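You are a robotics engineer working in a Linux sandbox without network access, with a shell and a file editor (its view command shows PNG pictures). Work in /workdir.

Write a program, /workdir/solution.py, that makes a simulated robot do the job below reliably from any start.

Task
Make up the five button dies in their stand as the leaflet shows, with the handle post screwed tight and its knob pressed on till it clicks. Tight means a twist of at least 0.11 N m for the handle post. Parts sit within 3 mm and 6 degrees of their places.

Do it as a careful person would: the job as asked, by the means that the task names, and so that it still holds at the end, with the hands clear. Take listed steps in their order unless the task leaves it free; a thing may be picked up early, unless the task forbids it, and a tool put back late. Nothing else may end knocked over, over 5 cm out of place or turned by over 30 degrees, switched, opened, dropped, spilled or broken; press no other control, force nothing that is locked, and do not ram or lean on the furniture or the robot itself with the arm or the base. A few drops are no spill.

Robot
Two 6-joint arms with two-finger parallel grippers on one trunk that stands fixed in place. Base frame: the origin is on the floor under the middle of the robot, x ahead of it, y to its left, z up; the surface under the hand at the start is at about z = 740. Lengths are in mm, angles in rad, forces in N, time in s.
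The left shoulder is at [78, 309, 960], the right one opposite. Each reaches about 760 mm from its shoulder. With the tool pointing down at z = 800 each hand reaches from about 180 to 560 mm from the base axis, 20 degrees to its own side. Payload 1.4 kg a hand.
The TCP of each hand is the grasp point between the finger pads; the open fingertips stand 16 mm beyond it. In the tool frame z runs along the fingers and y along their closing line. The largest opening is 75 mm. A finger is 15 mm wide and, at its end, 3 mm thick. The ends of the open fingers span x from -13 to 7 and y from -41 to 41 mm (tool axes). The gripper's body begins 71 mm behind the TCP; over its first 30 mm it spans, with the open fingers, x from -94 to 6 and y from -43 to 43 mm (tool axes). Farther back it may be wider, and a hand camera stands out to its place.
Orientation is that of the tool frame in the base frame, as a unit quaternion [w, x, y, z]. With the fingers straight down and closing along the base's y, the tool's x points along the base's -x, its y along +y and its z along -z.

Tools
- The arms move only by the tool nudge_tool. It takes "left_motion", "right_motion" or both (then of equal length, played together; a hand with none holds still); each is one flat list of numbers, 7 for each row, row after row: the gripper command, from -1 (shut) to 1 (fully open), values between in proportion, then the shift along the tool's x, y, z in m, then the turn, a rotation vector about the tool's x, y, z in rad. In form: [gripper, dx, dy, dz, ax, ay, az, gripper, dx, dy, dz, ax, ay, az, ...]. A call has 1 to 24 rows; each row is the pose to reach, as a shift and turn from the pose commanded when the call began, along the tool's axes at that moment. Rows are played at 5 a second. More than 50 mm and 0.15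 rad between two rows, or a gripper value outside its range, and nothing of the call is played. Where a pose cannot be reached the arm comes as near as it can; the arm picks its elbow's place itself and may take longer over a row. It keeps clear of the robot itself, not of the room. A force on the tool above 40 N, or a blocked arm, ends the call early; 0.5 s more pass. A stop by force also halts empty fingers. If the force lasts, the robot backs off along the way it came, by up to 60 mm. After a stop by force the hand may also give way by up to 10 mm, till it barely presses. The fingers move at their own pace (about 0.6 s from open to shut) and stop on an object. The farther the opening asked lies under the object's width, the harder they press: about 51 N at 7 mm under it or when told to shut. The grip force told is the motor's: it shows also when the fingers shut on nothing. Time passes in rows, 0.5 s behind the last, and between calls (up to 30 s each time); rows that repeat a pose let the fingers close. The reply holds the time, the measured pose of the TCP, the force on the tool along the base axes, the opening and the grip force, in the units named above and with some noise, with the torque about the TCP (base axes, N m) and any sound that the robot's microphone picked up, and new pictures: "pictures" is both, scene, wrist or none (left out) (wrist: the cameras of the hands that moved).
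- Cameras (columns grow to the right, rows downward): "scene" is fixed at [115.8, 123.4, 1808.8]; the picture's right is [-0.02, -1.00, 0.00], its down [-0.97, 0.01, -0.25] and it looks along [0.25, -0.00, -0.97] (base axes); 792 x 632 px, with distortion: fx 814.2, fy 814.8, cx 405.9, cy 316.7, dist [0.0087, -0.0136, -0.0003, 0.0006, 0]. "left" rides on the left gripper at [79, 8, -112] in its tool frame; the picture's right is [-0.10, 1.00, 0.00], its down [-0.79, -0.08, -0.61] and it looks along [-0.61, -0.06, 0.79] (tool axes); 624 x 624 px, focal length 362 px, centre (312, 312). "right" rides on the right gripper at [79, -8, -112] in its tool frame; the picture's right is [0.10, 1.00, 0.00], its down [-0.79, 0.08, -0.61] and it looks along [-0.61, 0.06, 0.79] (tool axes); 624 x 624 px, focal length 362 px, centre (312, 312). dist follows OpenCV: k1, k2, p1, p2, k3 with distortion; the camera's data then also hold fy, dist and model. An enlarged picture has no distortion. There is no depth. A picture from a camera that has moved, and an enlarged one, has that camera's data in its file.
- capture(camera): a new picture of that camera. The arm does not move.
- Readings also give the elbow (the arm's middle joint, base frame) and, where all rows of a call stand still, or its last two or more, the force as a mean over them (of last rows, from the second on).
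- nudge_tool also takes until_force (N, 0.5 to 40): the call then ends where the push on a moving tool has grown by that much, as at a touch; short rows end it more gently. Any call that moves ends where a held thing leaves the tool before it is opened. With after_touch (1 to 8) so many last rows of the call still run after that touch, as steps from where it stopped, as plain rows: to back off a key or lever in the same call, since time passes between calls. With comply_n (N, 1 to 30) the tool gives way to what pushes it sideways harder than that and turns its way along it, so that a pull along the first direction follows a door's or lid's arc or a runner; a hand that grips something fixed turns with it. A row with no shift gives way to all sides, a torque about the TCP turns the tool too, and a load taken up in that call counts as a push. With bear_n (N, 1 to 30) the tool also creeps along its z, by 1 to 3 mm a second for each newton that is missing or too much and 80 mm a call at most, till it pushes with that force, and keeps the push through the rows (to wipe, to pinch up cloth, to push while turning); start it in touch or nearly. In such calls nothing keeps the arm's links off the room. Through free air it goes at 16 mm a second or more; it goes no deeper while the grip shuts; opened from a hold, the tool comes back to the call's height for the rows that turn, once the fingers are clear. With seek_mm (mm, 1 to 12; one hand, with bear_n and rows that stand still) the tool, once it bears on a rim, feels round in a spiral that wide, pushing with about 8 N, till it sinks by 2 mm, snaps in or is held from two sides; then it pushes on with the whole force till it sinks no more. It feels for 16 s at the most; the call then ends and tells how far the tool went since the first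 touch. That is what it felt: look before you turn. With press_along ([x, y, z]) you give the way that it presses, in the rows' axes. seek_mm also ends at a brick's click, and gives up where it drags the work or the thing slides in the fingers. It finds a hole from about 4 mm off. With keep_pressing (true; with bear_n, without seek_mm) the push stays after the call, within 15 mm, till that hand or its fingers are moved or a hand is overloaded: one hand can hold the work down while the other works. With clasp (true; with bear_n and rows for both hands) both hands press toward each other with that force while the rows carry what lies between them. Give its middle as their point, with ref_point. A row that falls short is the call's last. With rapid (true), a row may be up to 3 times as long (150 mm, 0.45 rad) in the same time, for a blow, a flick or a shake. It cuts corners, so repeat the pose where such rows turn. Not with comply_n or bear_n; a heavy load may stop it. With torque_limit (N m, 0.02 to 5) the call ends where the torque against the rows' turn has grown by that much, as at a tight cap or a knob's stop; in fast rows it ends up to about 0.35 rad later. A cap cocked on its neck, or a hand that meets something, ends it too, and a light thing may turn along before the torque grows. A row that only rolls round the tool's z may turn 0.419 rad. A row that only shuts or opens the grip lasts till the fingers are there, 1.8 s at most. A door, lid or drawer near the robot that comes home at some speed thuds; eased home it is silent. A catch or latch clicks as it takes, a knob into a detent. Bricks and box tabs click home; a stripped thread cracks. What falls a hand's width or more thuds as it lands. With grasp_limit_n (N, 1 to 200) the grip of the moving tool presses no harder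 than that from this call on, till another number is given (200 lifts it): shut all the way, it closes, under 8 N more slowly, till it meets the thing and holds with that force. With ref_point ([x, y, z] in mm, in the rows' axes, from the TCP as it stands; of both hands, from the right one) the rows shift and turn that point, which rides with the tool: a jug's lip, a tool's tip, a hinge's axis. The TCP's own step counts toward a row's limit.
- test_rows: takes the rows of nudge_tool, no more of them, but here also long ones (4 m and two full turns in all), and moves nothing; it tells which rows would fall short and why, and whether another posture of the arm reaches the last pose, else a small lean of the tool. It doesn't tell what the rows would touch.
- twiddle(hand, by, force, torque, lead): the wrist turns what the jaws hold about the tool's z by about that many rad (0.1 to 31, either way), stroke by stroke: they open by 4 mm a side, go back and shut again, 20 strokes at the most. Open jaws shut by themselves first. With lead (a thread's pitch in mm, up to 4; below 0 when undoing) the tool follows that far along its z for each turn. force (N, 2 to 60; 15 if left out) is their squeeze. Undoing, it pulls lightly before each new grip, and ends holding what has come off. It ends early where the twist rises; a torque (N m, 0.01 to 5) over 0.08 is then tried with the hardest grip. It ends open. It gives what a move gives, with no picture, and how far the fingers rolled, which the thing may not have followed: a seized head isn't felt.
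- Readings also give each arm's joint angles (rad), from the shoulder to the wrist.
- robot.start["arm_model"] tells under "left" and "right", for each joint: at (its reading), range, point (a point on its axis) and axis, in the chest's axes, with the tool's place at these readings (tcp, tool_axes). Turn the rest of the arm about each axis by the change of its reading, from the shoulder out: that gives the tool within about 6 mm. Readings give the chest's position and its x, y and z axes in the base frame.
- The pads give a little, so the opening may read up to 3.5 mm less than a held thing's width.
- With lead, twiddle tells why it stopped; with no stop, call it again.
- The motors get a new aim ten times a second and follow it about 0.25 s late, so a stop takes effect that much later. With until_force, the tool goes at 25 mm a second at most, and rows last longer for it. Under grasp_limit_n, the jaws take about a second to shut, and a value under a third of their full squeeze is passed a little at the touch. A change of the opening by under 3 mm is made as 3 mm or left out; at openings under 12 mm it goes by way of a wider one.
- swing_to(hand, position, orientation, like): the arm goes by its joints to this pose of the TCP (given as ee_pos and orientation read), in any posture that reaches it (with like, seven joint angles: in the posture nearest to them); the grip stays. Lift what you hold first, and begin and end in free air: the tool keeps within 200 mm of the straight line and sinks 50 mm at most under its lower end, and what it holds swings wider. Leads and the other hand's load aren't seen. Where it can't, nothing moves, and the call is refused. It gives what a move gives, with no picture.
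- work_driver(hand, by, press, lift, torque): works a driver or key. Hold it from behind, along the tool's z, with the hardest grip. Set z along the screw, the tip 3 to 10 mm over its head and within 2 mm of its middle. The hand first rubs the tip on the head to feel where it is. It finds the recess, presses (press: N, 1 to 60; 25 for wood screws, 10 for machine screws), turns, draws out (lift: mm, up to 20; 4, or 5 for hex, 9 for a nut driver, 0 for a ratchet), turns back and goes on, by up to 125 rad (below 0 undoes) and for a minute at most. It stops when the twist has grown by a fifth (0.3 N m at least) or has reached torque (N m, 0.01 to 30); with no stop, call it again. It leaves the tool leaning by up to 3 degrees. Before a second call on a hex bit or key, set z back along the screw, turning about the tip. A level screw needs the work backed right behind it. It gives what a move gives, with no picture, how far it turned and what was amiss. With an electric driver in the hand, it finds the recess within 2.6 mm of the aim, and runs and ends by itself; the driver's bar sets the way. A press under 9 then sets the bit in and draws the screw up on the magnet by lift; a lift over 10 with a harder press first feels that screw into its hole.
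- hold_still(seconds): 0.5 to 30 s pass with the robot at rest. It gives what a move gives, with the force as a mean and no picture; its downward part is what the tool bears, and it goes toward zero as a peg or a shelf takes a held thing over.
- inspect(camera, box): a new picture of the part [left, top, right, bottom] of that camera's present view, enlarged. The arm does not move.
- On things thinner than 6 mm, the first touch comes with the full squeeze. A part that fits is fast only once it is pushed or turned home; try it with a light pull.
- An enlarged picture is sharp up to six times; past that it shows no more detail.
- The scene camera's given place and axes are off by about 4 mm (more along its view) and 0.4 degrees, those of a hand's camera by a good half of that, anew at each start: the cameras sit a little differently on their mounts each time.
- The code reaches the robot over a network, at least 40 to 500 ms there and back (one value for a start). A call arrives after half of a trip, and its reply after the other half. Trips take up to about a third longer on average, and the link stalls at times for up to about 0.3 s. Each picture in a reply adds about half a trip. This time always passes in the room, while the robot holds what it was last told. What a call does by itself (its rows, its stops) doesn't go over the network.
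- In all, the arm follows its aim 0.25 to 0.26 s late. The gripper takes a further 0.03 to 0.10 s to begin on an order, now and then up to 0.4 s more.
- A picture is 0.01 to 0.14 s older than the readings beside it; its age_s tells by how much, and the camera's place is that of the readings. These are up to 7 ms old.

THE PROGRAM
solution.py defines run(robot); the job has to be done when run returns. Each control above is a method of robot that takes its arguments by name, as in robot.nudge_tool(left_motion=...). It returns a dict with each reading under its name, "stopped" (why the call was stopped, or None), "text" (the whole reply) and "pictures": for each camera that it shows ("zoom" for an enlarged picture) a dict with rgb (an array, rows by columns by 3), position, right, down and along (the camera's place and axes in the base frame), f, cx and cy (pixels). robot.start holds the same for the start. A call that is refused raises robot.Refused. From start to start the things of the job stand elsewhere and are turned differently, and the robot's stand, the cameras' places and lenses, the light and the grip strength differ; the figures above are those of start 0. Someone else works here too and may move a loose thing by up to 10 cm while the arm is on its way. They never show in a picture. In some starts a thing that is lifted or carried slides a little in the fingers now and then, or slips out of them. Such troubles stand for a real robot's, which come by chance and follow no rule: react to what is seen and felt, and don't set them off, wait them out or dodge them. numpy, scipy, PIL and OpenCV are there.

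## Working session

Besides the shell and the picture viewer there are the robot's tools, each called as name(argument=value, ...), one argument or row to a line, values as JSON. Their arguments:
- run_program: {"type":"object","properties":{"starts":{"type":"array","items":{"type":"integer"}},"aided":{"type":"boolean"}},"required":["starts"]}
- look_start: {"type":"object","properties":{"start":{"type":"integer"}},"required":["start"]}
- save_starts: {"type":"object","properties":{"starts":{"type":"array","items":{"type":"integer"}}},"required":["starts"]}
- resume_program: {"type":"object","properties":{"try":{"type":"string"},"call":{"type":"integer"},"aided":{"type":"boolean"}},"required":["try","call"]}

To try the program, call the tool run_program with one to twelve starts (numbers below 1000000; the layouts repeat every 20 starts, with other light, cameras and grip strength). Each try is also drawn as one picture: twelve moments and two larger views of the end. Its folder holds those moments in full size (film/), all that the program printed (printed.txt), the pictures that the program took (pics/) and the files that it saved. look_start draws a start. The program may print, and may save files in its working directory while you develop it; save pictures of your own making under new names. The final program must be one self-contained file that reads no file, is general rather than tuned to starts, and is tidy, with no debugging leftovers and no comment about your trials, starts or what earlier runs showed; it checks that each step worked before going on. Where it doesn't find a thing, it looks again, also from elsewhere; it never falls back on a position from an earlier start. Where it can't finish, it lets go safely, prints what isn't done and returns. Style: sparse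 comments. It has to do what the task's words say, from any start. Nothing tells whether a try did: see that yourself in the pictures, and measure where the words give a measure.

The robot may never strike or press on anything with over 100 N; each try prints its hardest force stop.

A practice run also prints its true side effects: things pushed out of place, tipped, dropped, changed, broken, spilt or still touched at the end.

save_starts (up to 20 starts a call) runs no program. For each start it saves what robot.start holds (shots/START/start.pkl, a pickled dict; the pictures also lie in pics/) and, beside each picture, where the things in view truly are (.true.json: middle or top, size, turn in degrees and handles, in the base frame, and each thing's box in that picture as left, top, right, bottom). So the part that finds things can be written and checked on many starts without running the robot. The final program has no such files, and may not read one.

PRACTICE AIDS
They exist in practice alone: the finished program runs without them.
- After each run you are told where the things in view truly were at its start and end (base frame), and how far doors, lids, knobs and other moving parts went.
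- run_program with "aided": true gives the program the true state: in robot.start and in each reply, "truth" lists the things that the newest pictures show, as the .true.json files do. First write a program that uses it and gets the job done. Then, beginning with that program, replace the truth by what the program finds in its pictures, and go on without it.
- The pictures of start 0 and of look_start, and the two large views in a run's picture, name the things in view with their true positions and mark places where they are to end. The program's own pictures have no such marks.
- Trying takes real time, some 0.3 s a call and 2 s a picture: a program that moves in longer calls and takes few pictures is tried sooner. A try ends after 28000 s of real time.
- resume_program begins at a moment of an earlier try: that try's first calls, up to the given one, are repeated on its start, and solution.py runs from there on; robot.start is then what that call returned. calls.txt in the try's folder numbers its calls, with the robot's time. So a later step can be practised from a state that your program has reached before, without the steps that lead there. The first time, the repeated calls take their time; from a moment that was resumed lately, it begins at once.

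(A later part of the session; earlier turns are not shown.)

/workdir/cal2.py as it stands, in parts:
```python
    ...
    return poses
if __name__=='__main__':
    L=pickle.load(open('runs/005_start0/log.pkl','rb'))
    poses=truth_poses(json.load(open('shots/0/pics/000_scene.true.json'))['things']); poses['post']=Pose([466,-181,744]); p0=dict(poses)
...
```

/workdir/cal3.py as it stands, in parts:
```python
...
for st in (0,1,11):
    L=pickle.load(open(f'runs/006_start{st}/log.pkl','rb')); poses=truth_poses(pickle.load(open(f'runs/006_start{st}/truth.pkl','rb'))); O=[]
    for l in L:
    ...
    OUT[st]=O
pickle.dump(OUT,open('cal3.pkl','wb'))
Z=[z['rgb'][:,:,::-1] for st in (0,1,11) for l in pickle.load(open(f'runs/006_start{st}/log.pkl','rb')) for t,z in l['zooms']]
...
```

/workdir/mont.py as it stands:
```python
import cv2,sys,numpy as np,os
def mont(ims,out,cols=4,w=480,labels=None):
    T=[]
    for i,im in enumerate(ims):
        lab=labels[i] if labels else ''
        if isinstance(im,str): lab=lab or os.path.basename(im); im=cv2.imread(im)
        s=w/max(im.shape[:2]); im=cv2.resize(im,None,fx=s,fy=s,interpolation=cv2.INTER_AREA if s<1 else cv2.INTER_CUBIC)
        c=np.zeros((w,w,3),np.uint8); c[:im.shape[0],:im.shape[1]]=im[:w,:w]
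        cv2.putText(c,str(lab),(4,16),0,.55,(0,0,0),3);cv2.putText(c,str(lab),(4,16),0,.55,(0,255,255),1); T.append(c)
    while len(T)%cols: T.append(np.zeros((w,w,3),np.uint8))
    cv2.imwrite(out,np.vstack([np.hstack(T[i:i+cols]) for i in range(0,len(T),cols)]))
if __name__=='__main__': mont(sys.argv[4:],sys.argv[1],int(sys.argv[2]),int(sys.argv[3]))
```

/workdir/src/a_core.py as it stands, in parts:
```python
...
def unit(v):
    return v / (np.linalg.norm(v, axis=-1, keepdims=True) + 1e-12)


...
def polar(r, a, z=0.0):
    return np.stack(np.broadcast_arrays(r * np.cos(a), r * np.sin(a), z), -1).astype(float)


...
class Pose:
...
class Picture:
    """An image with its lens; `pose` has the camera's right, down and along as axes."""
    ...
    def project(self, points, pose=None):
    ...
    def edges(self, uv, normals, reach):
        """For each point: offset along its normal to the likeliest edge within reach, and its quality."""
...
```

run_program(
  starts=[0,11],
)

```text
start 0: the program ran to its end; ended at 463 s after 223 calls; force stops 0; side effects: none; picture: runs/007_start0/film.png
truly, at the start (base frame, mm): die stand middle [375.0, 142.0, 759.0], turned -130.0 degrees; smallest anvil middle [302.0, 375.0, 758.0], turned -90.0 degrees; smallest brass sleeve middle [285.0, -100.0, 759.0], turned -92.0 degrees; yellow plunger middle [464.0, -255.0, 762.0], turned -92.0 degrees; small anvil middle [377.0, -104.0, 758.0], turned -92.0 degrees; small brass sleeve middle [393.0, 449.0, 759.0], turned -90.0 degrees; green plunger middle [485.0, 524.0, 762.0], turned -90.0 degrees; medium anvil middle [394.0, 375.0, 758.0], turned -90.0 degrees; medium brass sleeve middle [469.0, -107.0, 759.0], turned -92.0 degrees; red plunger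 middle [393.0, 523.0, 762.0], turned -90.0 degrees; large anvil middle [372.0, -252.0, 758.0], turned -92.0 degrees; large brass sleeve middle [301.0, 449.0, 759.0], turned -90.0 degrees; blue plunger middle [374.0, -178.0, 762.0], turned -92.0 degrees; largest anvil middle [485.0, 450.0, 758.0], turned -90.0 degrees; largest brass sleeve middle [282.0, -174.0, 759.0], turned -92.0 degrees; black plunger middle [486.0, 376.0, 762.0], turned -90.0 degrees
truly, at the end (base frame, mm): die stand middle [375.0, 142.0, 759.0], turned -130.0 degrees; smallest anvil middle [302.0, 375.0, 758.0], turned -90.0 degrees; smallest brass sleeve middle [285.0, -100.0, 759.0], turned -92.0 degrees; yellow plunger middle [464.0, -255.0, 762.0], turned -92.0 degrees; small anvil middle [377.0, -104.0, 758.0], turned -92.0 degrees; small brass sleeve middle [393.0, 449.0, 759.0], turned -90.0 degrees; green plunger middle [485.0, 524.0, 762.0], turned -90.0 degrees; medium anvil middle [394.0, 375.0, 758.0], turned -90.0 degrees; medium brass sleeve middle [469.0, -107.0, 759.0], turned -92.0 degrees; red plunger middle [393.0, 523.0, 762.0], turned -90.0 degrees; large anvil middle [372.0, -252.0, 758.0], turned -92.0 degrees; large brass sleeve middle [301.0, 449.0, 759.0], turned -90.0 degrees; blue plunger middle [374.0, -178.0, 762.0], turned -92.0 degrees; largest anvil middle [485.0, 450.0, 758.0], turned -90.0 degrees; largest brass sleeve middle [282.0, -174.0, 759.0], turned -92.0 degrees; black plunger middle [486.0, 376.0, 762.0], turned -90.0 degrees
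direct mean [-0.8 -0.2 -1.1] std [0.71, 0.6, 1.27]
down20,2 mean [ 0.3 -0.3  2.3] std [0.8, 0.45, 0.81]
down20,4 mean [ 0.  -0.4  2.7] std [0.51, 0.59, 0.79]
down20,10 mean [-0.2  0.3  2.6] std [0.12, 0.75, 0.71]
down14,14 mean [0.1 0.4 3.1] std [0.59, 0.22, 0.5]
dither[8, 18, 0, 18, -18, 8, 12],1 mean [-0.5 -0.1 -0.2] std [0.57, 0.25, 0.94]
dither[8, 18, 0, 18, -18, 8, 12],2 mean [-0.7  0.1  0.6] std [0.43, 0.46, 0.73]
dither[12, 30, 0, 30, -30, 12, 16],1 mean [-0.6 -0.2  0.3] std [0.41, 0.59, 0.59]
dither[6, 14, 0, 14, -14, 6, 10],2 mean [-0.3 -0.3  0.8] std [0.61, 0.67, 0.71]
joint 0 0.35 [0.1, 2.3, 1.9, 1.8, 1.5, 2.3, 6.7, 9.5, 15.4, 19.4, 19.7, 19.7, 19.7, 19.7, 17.0, 15.6, 13.1, 13.1, 11.4, 11.4, 6.9, 5.6, 5.3, 5.7, 1.4, -1.9, -2.8, -6.7, -6.7]
joint 1 0.35 [-0.0, 5.5, 7.7, 14.2, 17.6, 17.0, 17.5, 24.9, 24.5, 26.0, 25.9, 27.0, 26.3, 25.9, 26.1, 26.1, 25.5, 21.7, 21.6, 19.8, 19.8, 18.8, 15.2, 14.4, 13.8, 12.8, 11.5, 9.1, 5.1]
joint 3 0.43 [-0.6, 1.3, 7.1, 7.4, 8.2, 10.5, 12.1, 12.4, 15.1, 17.1, 17.1, 19.9, 20.0, 17.4, 14.5, 12.3, 10.8, 10.5, 7.5, 7.9, 2.7, 2.4, 0.4, 0.7, 0.3, -3.4, -5.8, -5.8, -8.0]
joint 4 0.24 [-0.4, -0.3, -0.3, 3.3, 8.3, 8.9, 15.6, 15.5, 15.7, 17.5, 21.4, 21.2, 24.3, 23.9, 21.1, 19.2, 19.0, 15.3, 13.1, 12.9, 6.8, 6.9, 6.5, 5.8, 0.3, 0.3, -0.1, -3.0, -4.5]
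joint 5 0.17 [1.6, 6.5, 6.5, 9.1, 9.1, 9.4, 9.1, 15.9, 11.6, 19.4, 19.1, 25.5, 23.1, 22.6, 22.6, 19.4, 19.9, 16.7, 18.5, 18.5, 14.8, 14.5, 14.5, 11.0, 9.4, 9.4, 6.7, 2.7, -0.6]

start 11: the program ran to its end; ended at 401 s after 223 calls; force stops 0; side effects: none; picture: runs/007_start11/film.png
truly, at the start (base frame, mm): die stand middle [400.0, 178.0, 759.0], turned -6.0 degrees; smallest anvil middle [293.0, 398.0, 758.0], turned -89.0 degrees; smallest brass sleeve middle [302.0, -65.0, 759.0], turned -91.0 degrees; yellow plunger middle [485.0, -215.0, 762.0], turned -91.0 degrees; small anvil middle [394.0, -66.0, 758.0], turned -91.0 degrees; small brass sleeve middle [383.0, 473.0, 759.0], turned -89.0 degrees; green plunger middle [474.0, 549.0, 762.0], turned -89.0 degrees; medium anvil middle [385.0, 399.0, 758.0], turned -89.0 degrees; medium brass sleeve middle [486.0, -67.0, 759.0], turned -91.0 degrees; red plunger middle [382.0, 547.0, 762.0], turned -89.0 degrees; large anvil middle [393.0, -214.0, 758.0], turned -91.0 degrees; large brass sleeve middle [292.0, 472.0, 759.0], turned -89.0 degrees; blue plunger middle [394.0, -140.0, 762.0], turned -91.0 degrees; largest anvil middle [475.0, 475.0, 758.0], turned -89.0 degrees; largest brass sleeve middle [302.0, -139.0, 759.0], turned -91.0 degrees; black plunger middle [477.0, 401.0, 762.0], turned -89.0 degrees
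truly, at the end (base frame, mm): die stand middle [400.0, 178.0, 759.0], turned -6.0 degrees; smallest anvil middle [293.0, 398.0, 758.0], turned -89.0 degrees; smallest brass sleeve middle [302.0, -65.0, 759.0], turned -91.0 degrees; yellow plunger middle [485.0, -215.0, 762.0], turned -91.0 degrees; small anvil middle [394.0, -66.0, 758.0], turned -91.0 degrees; small brass sleeve middle [383.0, 473.0, 759.0], turned -89.0 degrees; green plunger middle [474.0, 549.0, 762.0], turned -89.0 degrees; medium anvil middle [385.0, 399.0, 758.0], turned -89.0 degrees; medium brass sleeve middle [486.0, -67.0, 759.0], turned -91.0 degrees; red plunger middle [382.0, 547.0, 762.0], turned -89.0 degrees; large anvil middle [393.0, -214.0, 758.0], turned -91.0 degrees; large brass sleeve middle [292.0, 472.0, 759.0], turned -89.0 degrees; blue plunger middle [394.0, -140.0, 762.0], turned -91.0 degrees; largest anvil middle [475.0, 475.0, 758.0], turned -89.0 degrees; largest brass sleeve middle [302.0, -139.0, 759.0], turned -91.0 degrees; black plunger middle [477.0, 401.0, 762.0], turned -89.0 degrees
direct mean [-1.4 -0.3 -0. ] std [1.42, 0.67, 0.91]
down20,2 mean [0.3 0.2 3.2] std [0.55, 0.66, 0.5]
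down20,4 mean [0.1 0.3 2.9] std [0.55, 0.66, 0.29]
down20,10 mean [0.2 0.7 3.3] std [0.36, 0.39, 0.47]
down14,14 mean [0.1 0.4 3.3] std [0.28, 0.3, 0.56]
dither[8, 18, 0, 18, -18, 8, 12],1 mean [-0.7 -0.   0.1] std [0.33, 0.35, 0.51]
dither[8, 18, 0, 18, -18, 8, 12],2 mean [-0.3 -0.1  0.7] std [0.92, 0.44, 0.78]
dither[12, 30, 0, 30, -30, 12, 16],1 mean [-0.7 -0.1  0.6] std [0.55, 0.27, 0.84]
dither[6, 14, 0, 14, -14, 6, 10],2 mean [-0.4 -0.3  0.9] std [0.41, 0.41, 0.59]
joint 0 0.35 [-0.6, 3.7, 3.4, 4.3, 8.0, 9.0, 12.4, 13.8, 14.0, 18.4, 18.7, 18.5, 18.5, 16.7, 15.5, 16.1, 15.4, 13.8, 9.8, 10.1, 6.2, 6.2, 1.9, 1.3, 1.3, 0.3, -2.8, -4.1, -7.2]
joint 1 0.35 [0.6, 0.1, 4.1, 4.2, 8.6, 9.6, 9.5, 11.1, 16.1, 18.6, 18.8, 18.8, 18.8, 18.8, 18.3, 18.5, 18.2, 18.7, 20.0, 17.4, 15.9, 10.6, 11.3, 10.9, 10.4, 4.2, 4.1, 2.2, -0.7]
joint 3 0.43 [2.3, 3.2, 3.0, 3.8, 7.8, 9.1, 9.3, 10.2, 12.8, 18.4, 19.7, 19.7, 19.6, 19.7, 19.7, 16.0, 15.8, 11.9, 12.4, 8.1, 4.6, 2.1, 2.3, 2.2, -1.7, -1.5, -2.2, -7.4, -7.4]
joint 4 0.24 [2.8, 3.0, 2.9, 3.3, 15.1, 15.4, 19.4, 22.3, 22.7, 23.1, 23.1, 28.5, 24.4, 22.1, 22.1, 21.7, 15.3, 14.3, 14.3, 12.3, 6.5, 8.6, 8.5, 8.0, 2.1, -5.6, -5.2, -5.3, -7.2]
joint 5 0.17 [-0.5, 1.6, -0.5, 4.3, 4.0, 4.0, 7.5, 7.5, 14.0, 10.5, 14.5, 14.5, 14.5, 14.5, 14.5, 13.2, 13.2, 9.7, 7.8, 4.3, 4.3, 2.4, 0.5, 0.5, -3.0, -11.0, -5.4, -12.9, -10.5]
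```

```bash
cd /workdir; cat > cal5.py <<'E'
exec(open('cal2.py').read().split("if __name__")[0])
from scipy.optimize import least_squares
OUT=pickle.load(open('cal3.pkl','rb'))
# knob outlines by colour
views=[]
for st in (0,1,11):
    L=pickle.load(open(f'runs/006_start{st}/log.pkl','rb')); T={t['name']:np.array(t['centre']) for t in pickle.load(open(f'runs/006_start{st}/truth.pkl','rb'))}
    k=T['largest brass sleeve']*2-T['smallest brass sleeve']; k[2]=744
    for l,o in zip(L,OUT[st]):
        for t,z in l['zooms']:
            pic=Picture(z); cam=Pose(*o[3]); im=z['rgb'].astype(np.float32); c=im/im.sum(2,keepdims=True); red=cv2.GaussianBlur(c[...,0]-c[...,1],(0,0),1)
            m=(red>np.median(red)+.035).astype(np.uint8); m=cv2.morphologyEx(m,cv2.MORPH_OPEN,np.ones((5,5)))
            cs=max(cv2.findContours(m,0,1)[0],key=cv2.contourArea); h=cv2.convexHull(cs); m[:]=0; cv2.fillPoly(m,[h],1); cs=cv2.findContours(m,0,1)[0][0][:,0].astype(float)
            t=unit(np.roll(cs,-8,0)-np.roll(cs,8,0)); n=np.c_[-t[:,1],t[:,0]]; cs,n=cs[::8],n[::8]
            r,q=pic.edges(cs,n,9); ok=q>.4; views.append((pic,cam,k,(cs+r[:,None]*n)[ok],o[5])); pic.cache={}
a=np.arange(180)*2*np.pi/180
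def prof(x): return [(x[0],0),(x[1],x[2]),(x[3],x[4]),(x[5],x[6]),(x[7],x[8])]
def hull(x,i):
    pic,cam,k,pts,_=views[i]; d=x[9+3*i:12+3*i]
    return cv2.convexHull(pic.project(np.concatenate([polar(r,a,z) for r,z in prof(x)])+k+d,cam).astype(np.float32))
def res(x):
    o=[]
    for i,v in enumerate(views):
        h=hull(x,i); o+=[cv2.pointPolygonTest(h,(float(p[0]),float(p[1])),True) for p in v[3]]
    return np.r_[o,x[9:]*np.tile([1,1,2],len(views))]
x0=np.r_[11,17,6,20,17,17,26,9,32,np.zeros(3*len(views))]
def jac(x):
    r=res(x); return np.array([(res(x+np.eye(len(x))[i]*.02)-r)/.02 for i in range(len(x))]).T
s=least_squares(res,x0,jac,loss='soft_l1',max_nfev=30); print(np.round(prof(s.x),2),s.x[9:].reshape(-1,3),np.median(np.abs(s.fun)))
ims=[]
for i,v in enumerate(views):
    im=v[0].rgb[:,:,::-1].astype(np.uint8).copy(); cv2.polylines(im,[np.rint(hull(s.x,i)).astype(np.int32)],True,(0,255,0),1); ims.append(im[40:560,80:600])
l=pickle.load(open('runs/005_start0/log.pkl','rb'))
mont(ims[:6],'v/a.png',3,520)
E
OPENBLAS_NUM_THREADS=1 python3 cal5.py
python3 - <<'E'
import pickle,cv2,numpy as np
from mont import mont
ims=[]
for i in (1,2,5,8,14,16):
    s=pickle.load(open(f'shots/{i}/start.pkl','rb')); p=s['pictures']['scene']
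    print(i,p['position'])
E
```

```text
[[11.    0.  ]
 [18.62  5.31]
 [20.21 15.61]
 [16.82 24.56]
 [13.4  28.01]] [[ 0.19  0.19  0.78]
 [ 1.13 -1.69 -1.62]
 [ 0.71  2.14  0.5 ]
 [-0.34 -0.73 -0.25]
 [-0.19 -1.64 -0.24]
 [-0.56 -0.54 -0.  ]
 [-0.83 -0.91  0.99]
 [-0.84 -0.67 -0.22]
 [-1.01 -0.62 -0.31]] 0.8319418054549037
1 [ -36.1    6.  1813.2]
2 [ -44.   483.  2106.2]
5 [  48.2  408.5 1783.2]
8 [-227.1  973.7 2281. ]
14 [ 243.5  301.2 1758.7]
16 [ 225.5   78.6 1779.9]
```

View /workdir/v/a.png

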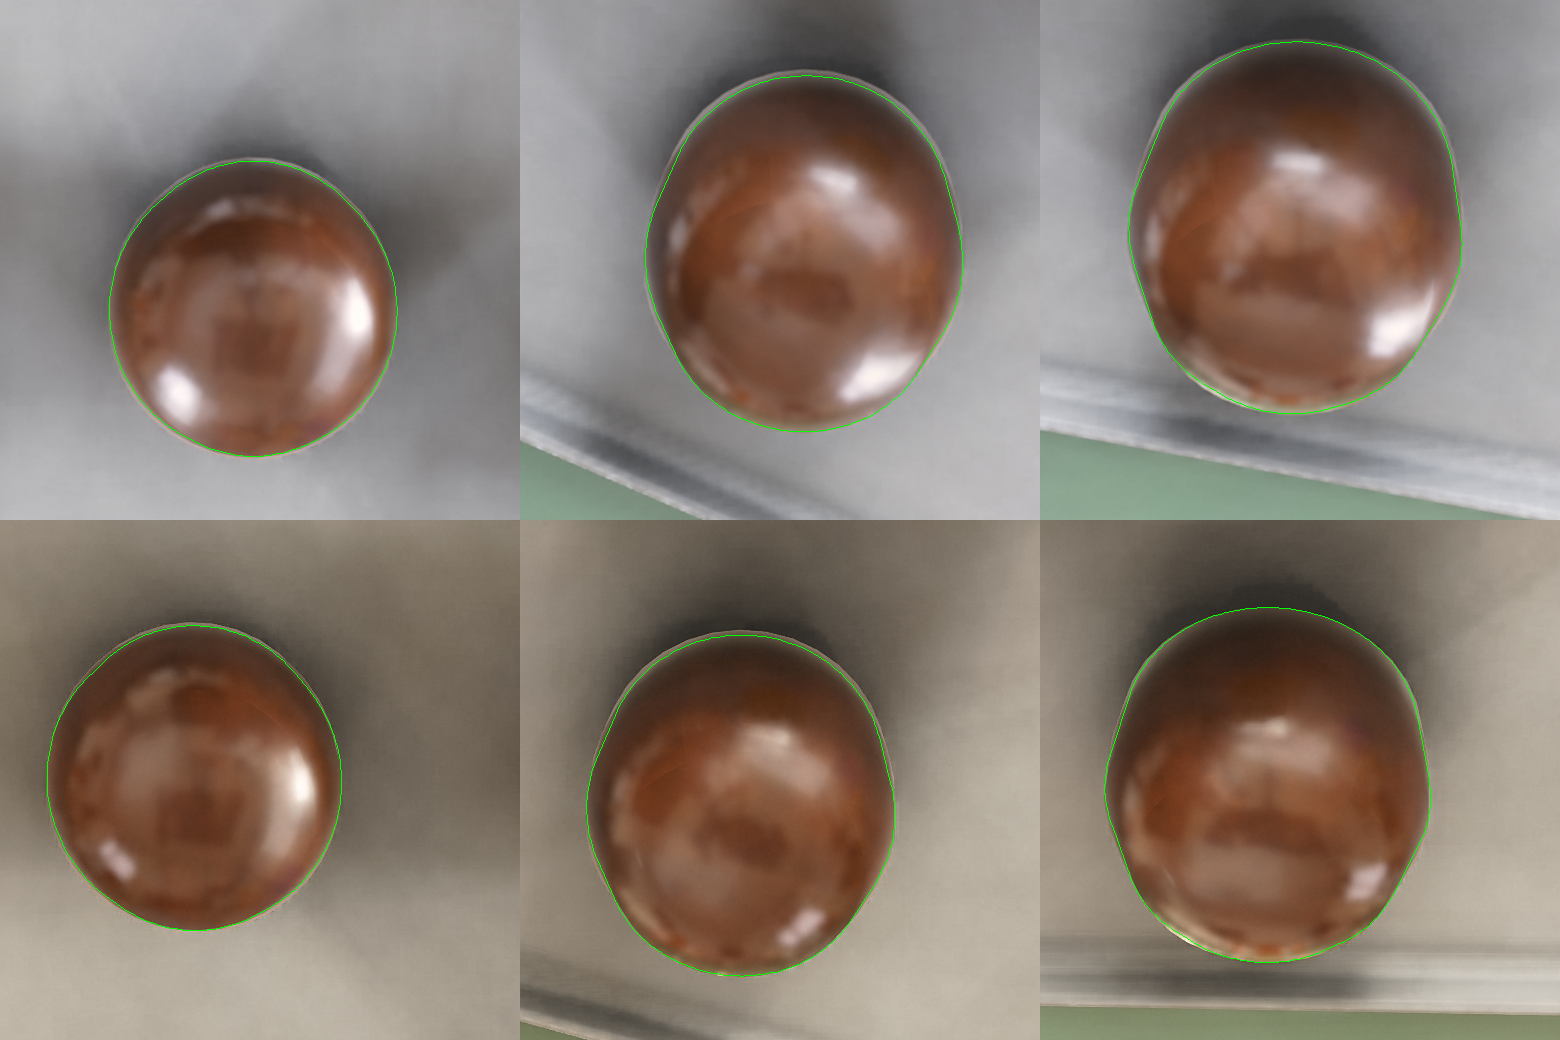

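```bash
cd /workdir && ls -la && ls src runs v | head -150 && cat src/a_core.py && cat src/b_shapes.py
```

```text
total 140
drwxr-xr-x  9 agent agent  4096 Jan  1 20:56 .
drwxr-xr-x 22 root  root   4096 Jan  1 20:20 ..
drwxr-xr-x  2 agent agent  4096 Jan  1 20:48 __pycache__
-rw-r--r--  1 agent agent  3714 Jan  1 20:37 cal1.py
-rw-r--r--  1 agent agent  1290 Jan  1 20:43 cal2.pkl
-rw-r--r--  1 agent agent  8410 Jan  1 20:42 cal2.py
-rw-r--r--  1 agent agent 60070 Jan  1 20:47 cal3.pkl
-rw-r--r--  1 agent agent  1103 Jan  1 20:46 cal3.py
-rw-r--r--  1 agent agent   636 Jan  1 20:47 cal4.py
-rw-r--r--  1 agent agent  2193 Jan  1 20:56 cal5.py
-rw-r--r--  1 agent agent  1912 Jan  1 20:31 kin.py
-rw-r--r--  1 agent agent   791 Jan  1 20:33 mont.py
drwxr-xr-x  2 agent agent  4096 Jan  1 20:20 pics
drwxr-xr-x 11 agent agent  4096 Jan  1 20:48 runs
drwxr-xr-x 22 agent agent  4096 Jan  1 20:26 shots
-rw-r--r--  1 agent agent  2161 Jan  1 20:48 solution.py
drwxr-xr-x  2 agent agent  4096 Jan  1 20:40 src
drwxr-xr-x  3 agent agent  4096 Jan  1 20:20 start0
drwxr-xr-x  2 agent agent  4096 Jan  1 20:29 v
runs:
002_start1
003_start0
004_start0
005_start0
006_start0
006_start1
006_start11
007_start0
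007_start11

src:
a_core.py
b_shapes.py

v:
a.png
b.png
m0.png
m1.png
m2.png
m3.png
m4.png
import itertools

import cv2
import numpy as np
from scipy.spatial.transform import Rotation

UP = np.array([0.0, 0.0, 1.0])
DEG = np.pi / 180


def rot(v):
    return cv2.Rodrigues(np.asarray(v, float))[0]


def rotvec(R):
    return Rotation.from_matrix(R).as_rotvec()


def unit(v):
    return v / (np.linalg.norm(v, axis=-1, keepdims=True) + 1e-12)


def wrap(a):
    return (a + np.pi) % (2 * np.pi) - np.pi


def polar(r, a, z=0.0):
    return np.stack(np.broadcast_arrays(r * np.cos(a), r * np.sin(a), z), -1).astype(float)


def frame_of(axis):
    """The least rotation that takes the vertical onto this axis."""
    w = np.cross(UP, axis)
    s = np.linalg.norm(w)
    return rot(w / s * np.arctan2(s, axis[2])) if s > 1e-9 else np.diag([1.0, np.sign(axis[2]), np.sign(axis[2])])


class Pose:
    def __init__(self, p, R=None):
        self.p = np.array(p, float)
        self.R = np.eye(3) if R is None else np.array(R, float)

    def __matmul__(self, other):
        return Pose(self.p + self.R @ other.p, self.R @ other.R)

    def __call__(self, points):
        return np.asarray(points, float) @ self.R.T + self.p

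    def inv(self):
        return Pose(-self.R.T @ self.p, self.R.T)

    def moved(self, d, about=None):
        """Shifted by d[:3] and, if given, turned by d[3:] about a point."""
        d = np.asarray(d, float)
        Q = rot(d[3:]) if len(d) == 6 else np.eye(3)
        c = self.p if about is None else about
        return Pose(c + Q @ (self.p - c) + d[:3], Q @ self.R)

    def minus(self, other):
        return np.r_[self.p - other.p, rotvec(self.R @ other.R.T)]


class Picture:
    """An image with its lens; `pose` has the camera's right, down and along as axes."""

    def __init__(self, data):
        self.rgb = np.asarray(data["rgb"], np.float32)
        self.h, self.w = self.rgb.shape[:2]
        self.f = float(data["f"])
        self.focal = np.array([self.f, data.get("fy") or self.f])
        self.centre = np.array([data["cx"], data["cy"]]) - 0.5
        self.dist = data.get("dist")
        axes = np.c_[data["right"], data["down"], data["along"]]
        self.pose = Pose(data["position"], Rotation.from_matrix(axes).as_matrix())
        self.blocked = np.zeros((self.h, self.w), np.uint8)
        self.cache = {}

    def project(self, points, pose=None):
        pose = pose or self.pose
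        q = (points - pose.p) @ pose.R
        xy = q[..., :2] / np.maximum(q[..., 2:], 5.0)
        if self.dist is not None:
            k1, k2, p1, p2 = self.dist[:4]
            x, y = xy[..., 0], xy[..., 1]
            r2 = np.minimum(x * x + y * y, 1.0)
            k = 1 + r2 * (k1 + k2 * r2)
            xy = np.stack([x * k + 2 * p1 * x * y + p2 * (r2 + 2 * x * x),
                           y * k + 2 * p2 * x * y + p1 * (r2 + 2 * y * y)], -1)
        return xy * self.focal + self.centre

    def slope(self, points, normals, pose=None):
        """Pixels moved along each image normal for a millimetre that the point moves."""
        pose = pose or self.pose
        q = (points - pose.p) @ pose.R
        along = -(normals * q[:, :2]).sum(1) / q[:, 2]
        return (np.c_[normals, along] * (self.f / q[:, 2:])) @ pose.R.T

    def on_plane(self, uv, z):
        xy = (np.asarray(uv, float) - self.centre) / self.focal
        d = np.concatenate([xy, np.ones_like(xy[..., :1])], -1) @ self.pose.R.T
        return self.pose.p + d * (z - self.pose.p[2]) / np.minimum(d[..., 2:], -1e-3)

    def free(self, uv, margin=3):
        u, v = np.rint(np.clip(uv[..., 0], -9, 1e4)).astype(int), np.rint(np.clip(uv[..., 1], -9, 1e4)).astype(int)
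        ok = (u >= margin) & (u < self.w - margin) & (v >= margin) & (v < self.h - margin)
        return ok & (self.blocked[np.clip(v, 0, self.h - 1), np.clip(u, 0, self.w - 1)] == 0)

    @staticmethod
    def sample(image, uv):
        grid = uv.reshape(-1, uv.shape[-2], 2).astype(np.float32)
        out = cv2.remap(image, grid, None, cv2.INTER_LINEAR, borderMode=cv2.BORDER_REPLICATE)
        return out.reshape(uv.shape[:-1] + image.shape[2:])

    def gradients(self, blur):
        """Colour gradients as the relative height of a step edge; hue counts more than shade."""
        if blur not in self.cache:
            smooth = cv2.GaussianBlur(self.rgb, (0, 0), blur)
            grey = smooth.mean(2, keepdims=True)
            mixed = 0.58 * grey + 1.5 * (smooth - grey)
            scale = np.hypot(blur, 1.0) * 2.5 / 8 / (cv2.GaussianBlur(grey, (0, 0), 2 * blur + 1)[..., None] + 35)
            self.cache[blur] = [cv2.Sobel(mixed, cv2.CV_32F, dx, 1 - dx) * scale for dx in (1, 0)]
        return self.cache[blur]

    def edges(self, uv, normals, reach):
        """For each point: offset along its normal to the likeliest edge within reach, and its quality."""
        blur = 0.8 if reach <= 4.5 else 1.4 if reach <= 10 else 2.2
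        step = 0.6 * blur
        t = np.arange(-np.ceil(reach / step) - 1, np.ceil(reach / step) + 2) * step
        grid = uv[:, None] + t[None, :, None] * normals[:, None]
        gx, gy = (self.sample(g, grid) for g in self.gradients(blur))
        nx, ny = normals[:, :1, None], normals[:, 1:, None]
        across = np.linalg.norm(gx * nx + gy * ny, axis=2)
        aligned = np.maximum(across - 1.5 * np.linalg.norm(gy * nx - gx * ny, axis=2), 0)
        a, b, c = across[:, :-2], across[:, 1:-1], across[:, 2:]
        quality = aligned[:, 1:-1] ** 2 / (aligned[:, 1:-1] ** 2 + 0.09 ** 2) * ((b > a) & (b >= c))
        offset = t[1:-1] + step * np.clip(0.5 * (a - c) / np.minimum(a - 2 * b + c, -1e-9), -1, 1)
        best = np.argmax(quality * b ** 0.3 * np.exp(-(offset / reach) ** 2), 1)
        rows = np.arange(len(uv))
        return offset[rows, best], quality[rows, best]

    def edge_maps(self, spread):
        """Edge evidence in eight directions, widened by `spread` pixels."""
        if ("maps", spread) not in self.cache:
            gx, gy = self.gradients(0.8 if spread < 3 else 1.4)
            xx, yy, xy = (gx * gx).sum(2), (gy * gy).sum(2), (gx * gy).sum(2)
            angle = 0.5 * np.arctan2(2 * xy, xx - yy)
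            power = np.hypot(xx - yy, 2 * xy)
            strength = power / (power + 0.12 ** 2)
            disc = cv2.getStructuringElement(cv2.MORPH_ELLIPSE, (spread | 1, spread | 1))
            maps = [strength * np.maximum(np.cos(2 * angle - k * np.pi / 4), 0) ** 3 for k in range(8)]
            maps = [cv2.GaussianBlur(cv2.dilate(m.astype(np.float32), disc), (0, 0), 0.5 * spread) for m in maps]
            self.cache["maps", spread] = np.stack(maps)
        return self.cache["maps", spread]

    def edge_score(self, uv, normals, spread):
        k = np.rint(np.arctan2(normals[..., 1], normals[..., 0]) * 8 / np.pi).astype(int) % 8
        u = np.rint(np.clip(uv[..., 0], 0, self.w - 1)).astype(int)
        v = np.rint(np.clip(uv[..., 1], 0, self.h - 1)).astype(int)
        return self.edge_maps(spread)[k, v, u]


class Solid:
    """A turned solid. Rows of the profile: radius, height, and whether that circle shows as a line."""

    def __init__(self, profile, bore=0.0, at=(0, 0, 0)):
        self.profile = np.array(profile, float)
        self.at = np.array(at, float)
        r, z = self.profile[:, 0], self.profile[:, 1]
        self.radius, self.height = r.max(), z.max()
        self.faces = unit(np.c_[np.diff(z), -np.diff(r)])
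        self.tubes = np.array([(bore, min(r[i], r[i + 1]), z[i], z[i + 1])
                               for i in range(len(r) - 1) if z[i + 1] > z[i] + 0.3])

    def lines(self, eye, spacing):
        """Points and tangents of the outline and creases as seen from `eye`."""
        eye = eye - self.at
        rho, phi = np.hypot(eye[0], eye[1]) + 1e-6, np.arctan2(eye[1], eye[0])
        r, z, marked = self.profile.T
        count = np.where(r > 0, np.clip(2 * np.pi * r / spacing, 12, 150), 0).astype(int)
        i = np.repeat(np.arange(len(r)), count)
        a = (np.arange(len(i)) - np.repeat(np.cumsum(count) - count, count)) * 2 * np.pi / count[i]
        toward = np.c_[rho * np.cos(a - phi) - r[i], eye[2] - z[i]]
        below = (self.faces[np.maximum(i - 1, 0)] * toward).sum(1) > 0
        above = (self.faces[np.minimum(i, len(r) - 2)] * toward).sum(1) > 0
        keep = (below != above) | (below & (marked[i] > 0))
        points, tangents = [polar(r[i], a, z[i])[keep]], [polar(1.0, a + np.pi / 2)[keep]]
        for k, (nr, nz) in enumerate(self.faces):
            c = (r[k] - nz * (eye[2] - z[k]) / nr) / rho if nr > 0.05 else 2.0
            if abs(c) < 1:
                n = int(np.hypot(r[k + 1] - r[k], z[k + 1] - z[k]) * rho / np.linalg.norm(eye) / spacing + 0.5)
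                for side in (1, -1) if n else ():
                    ends = polar(r[k:k + 2], phi + side * np.arccos(c), z[k:k + 2])
                    points.append(ends[0] + np.outer((np.arange(n) + 0.5) / n, ends[1] - ends[0]))
                    tangents.append(np.tile(unit(ends[1] - ends[0]), (n, 1)))
        return np.concatenate(points) + self.at, np.concatenate(tangents)

    def hides(self, points, eye, grow=-0.35):
        p = points - self.at
        d = eye - points
        d[:, 2] = np.where(np.abs(d[:, 2]) < 1e-6, 1e-6, d[:, 2])
        inner, outer, z0, z1 = self.tubes.T
        ta = np.clip((z0 - grow - p[:, 2:]) / d[:, 2:], 0, 1)
        tb = np.clip((z1 + grow - p[:, 2:]) / d[:, 2:], 0, 1)
        t0, t1 = np.minimum(ta, tb), np.maximum(ta, tb)
        A, B, C = (d[:, :2] ** 2).sum(1)[:, None] + 1e-9, (d[:, :2] * p[:, :2]).sum(1)[:, None], (p[:, :2] ** 2).sum(1)[:, None]
        near, first, last = (A * t * t + 2 * B * t + C for t in (np.clip(-B / A, t0, t1), t0, t1))
        outside_bore = (np.maximum(first, last) > (inner - grow) ** 2) | (inner == 0)
        return ((t1 > t0) & (near < (outer + grow) ** 2) & outside_bore).any(1)
```

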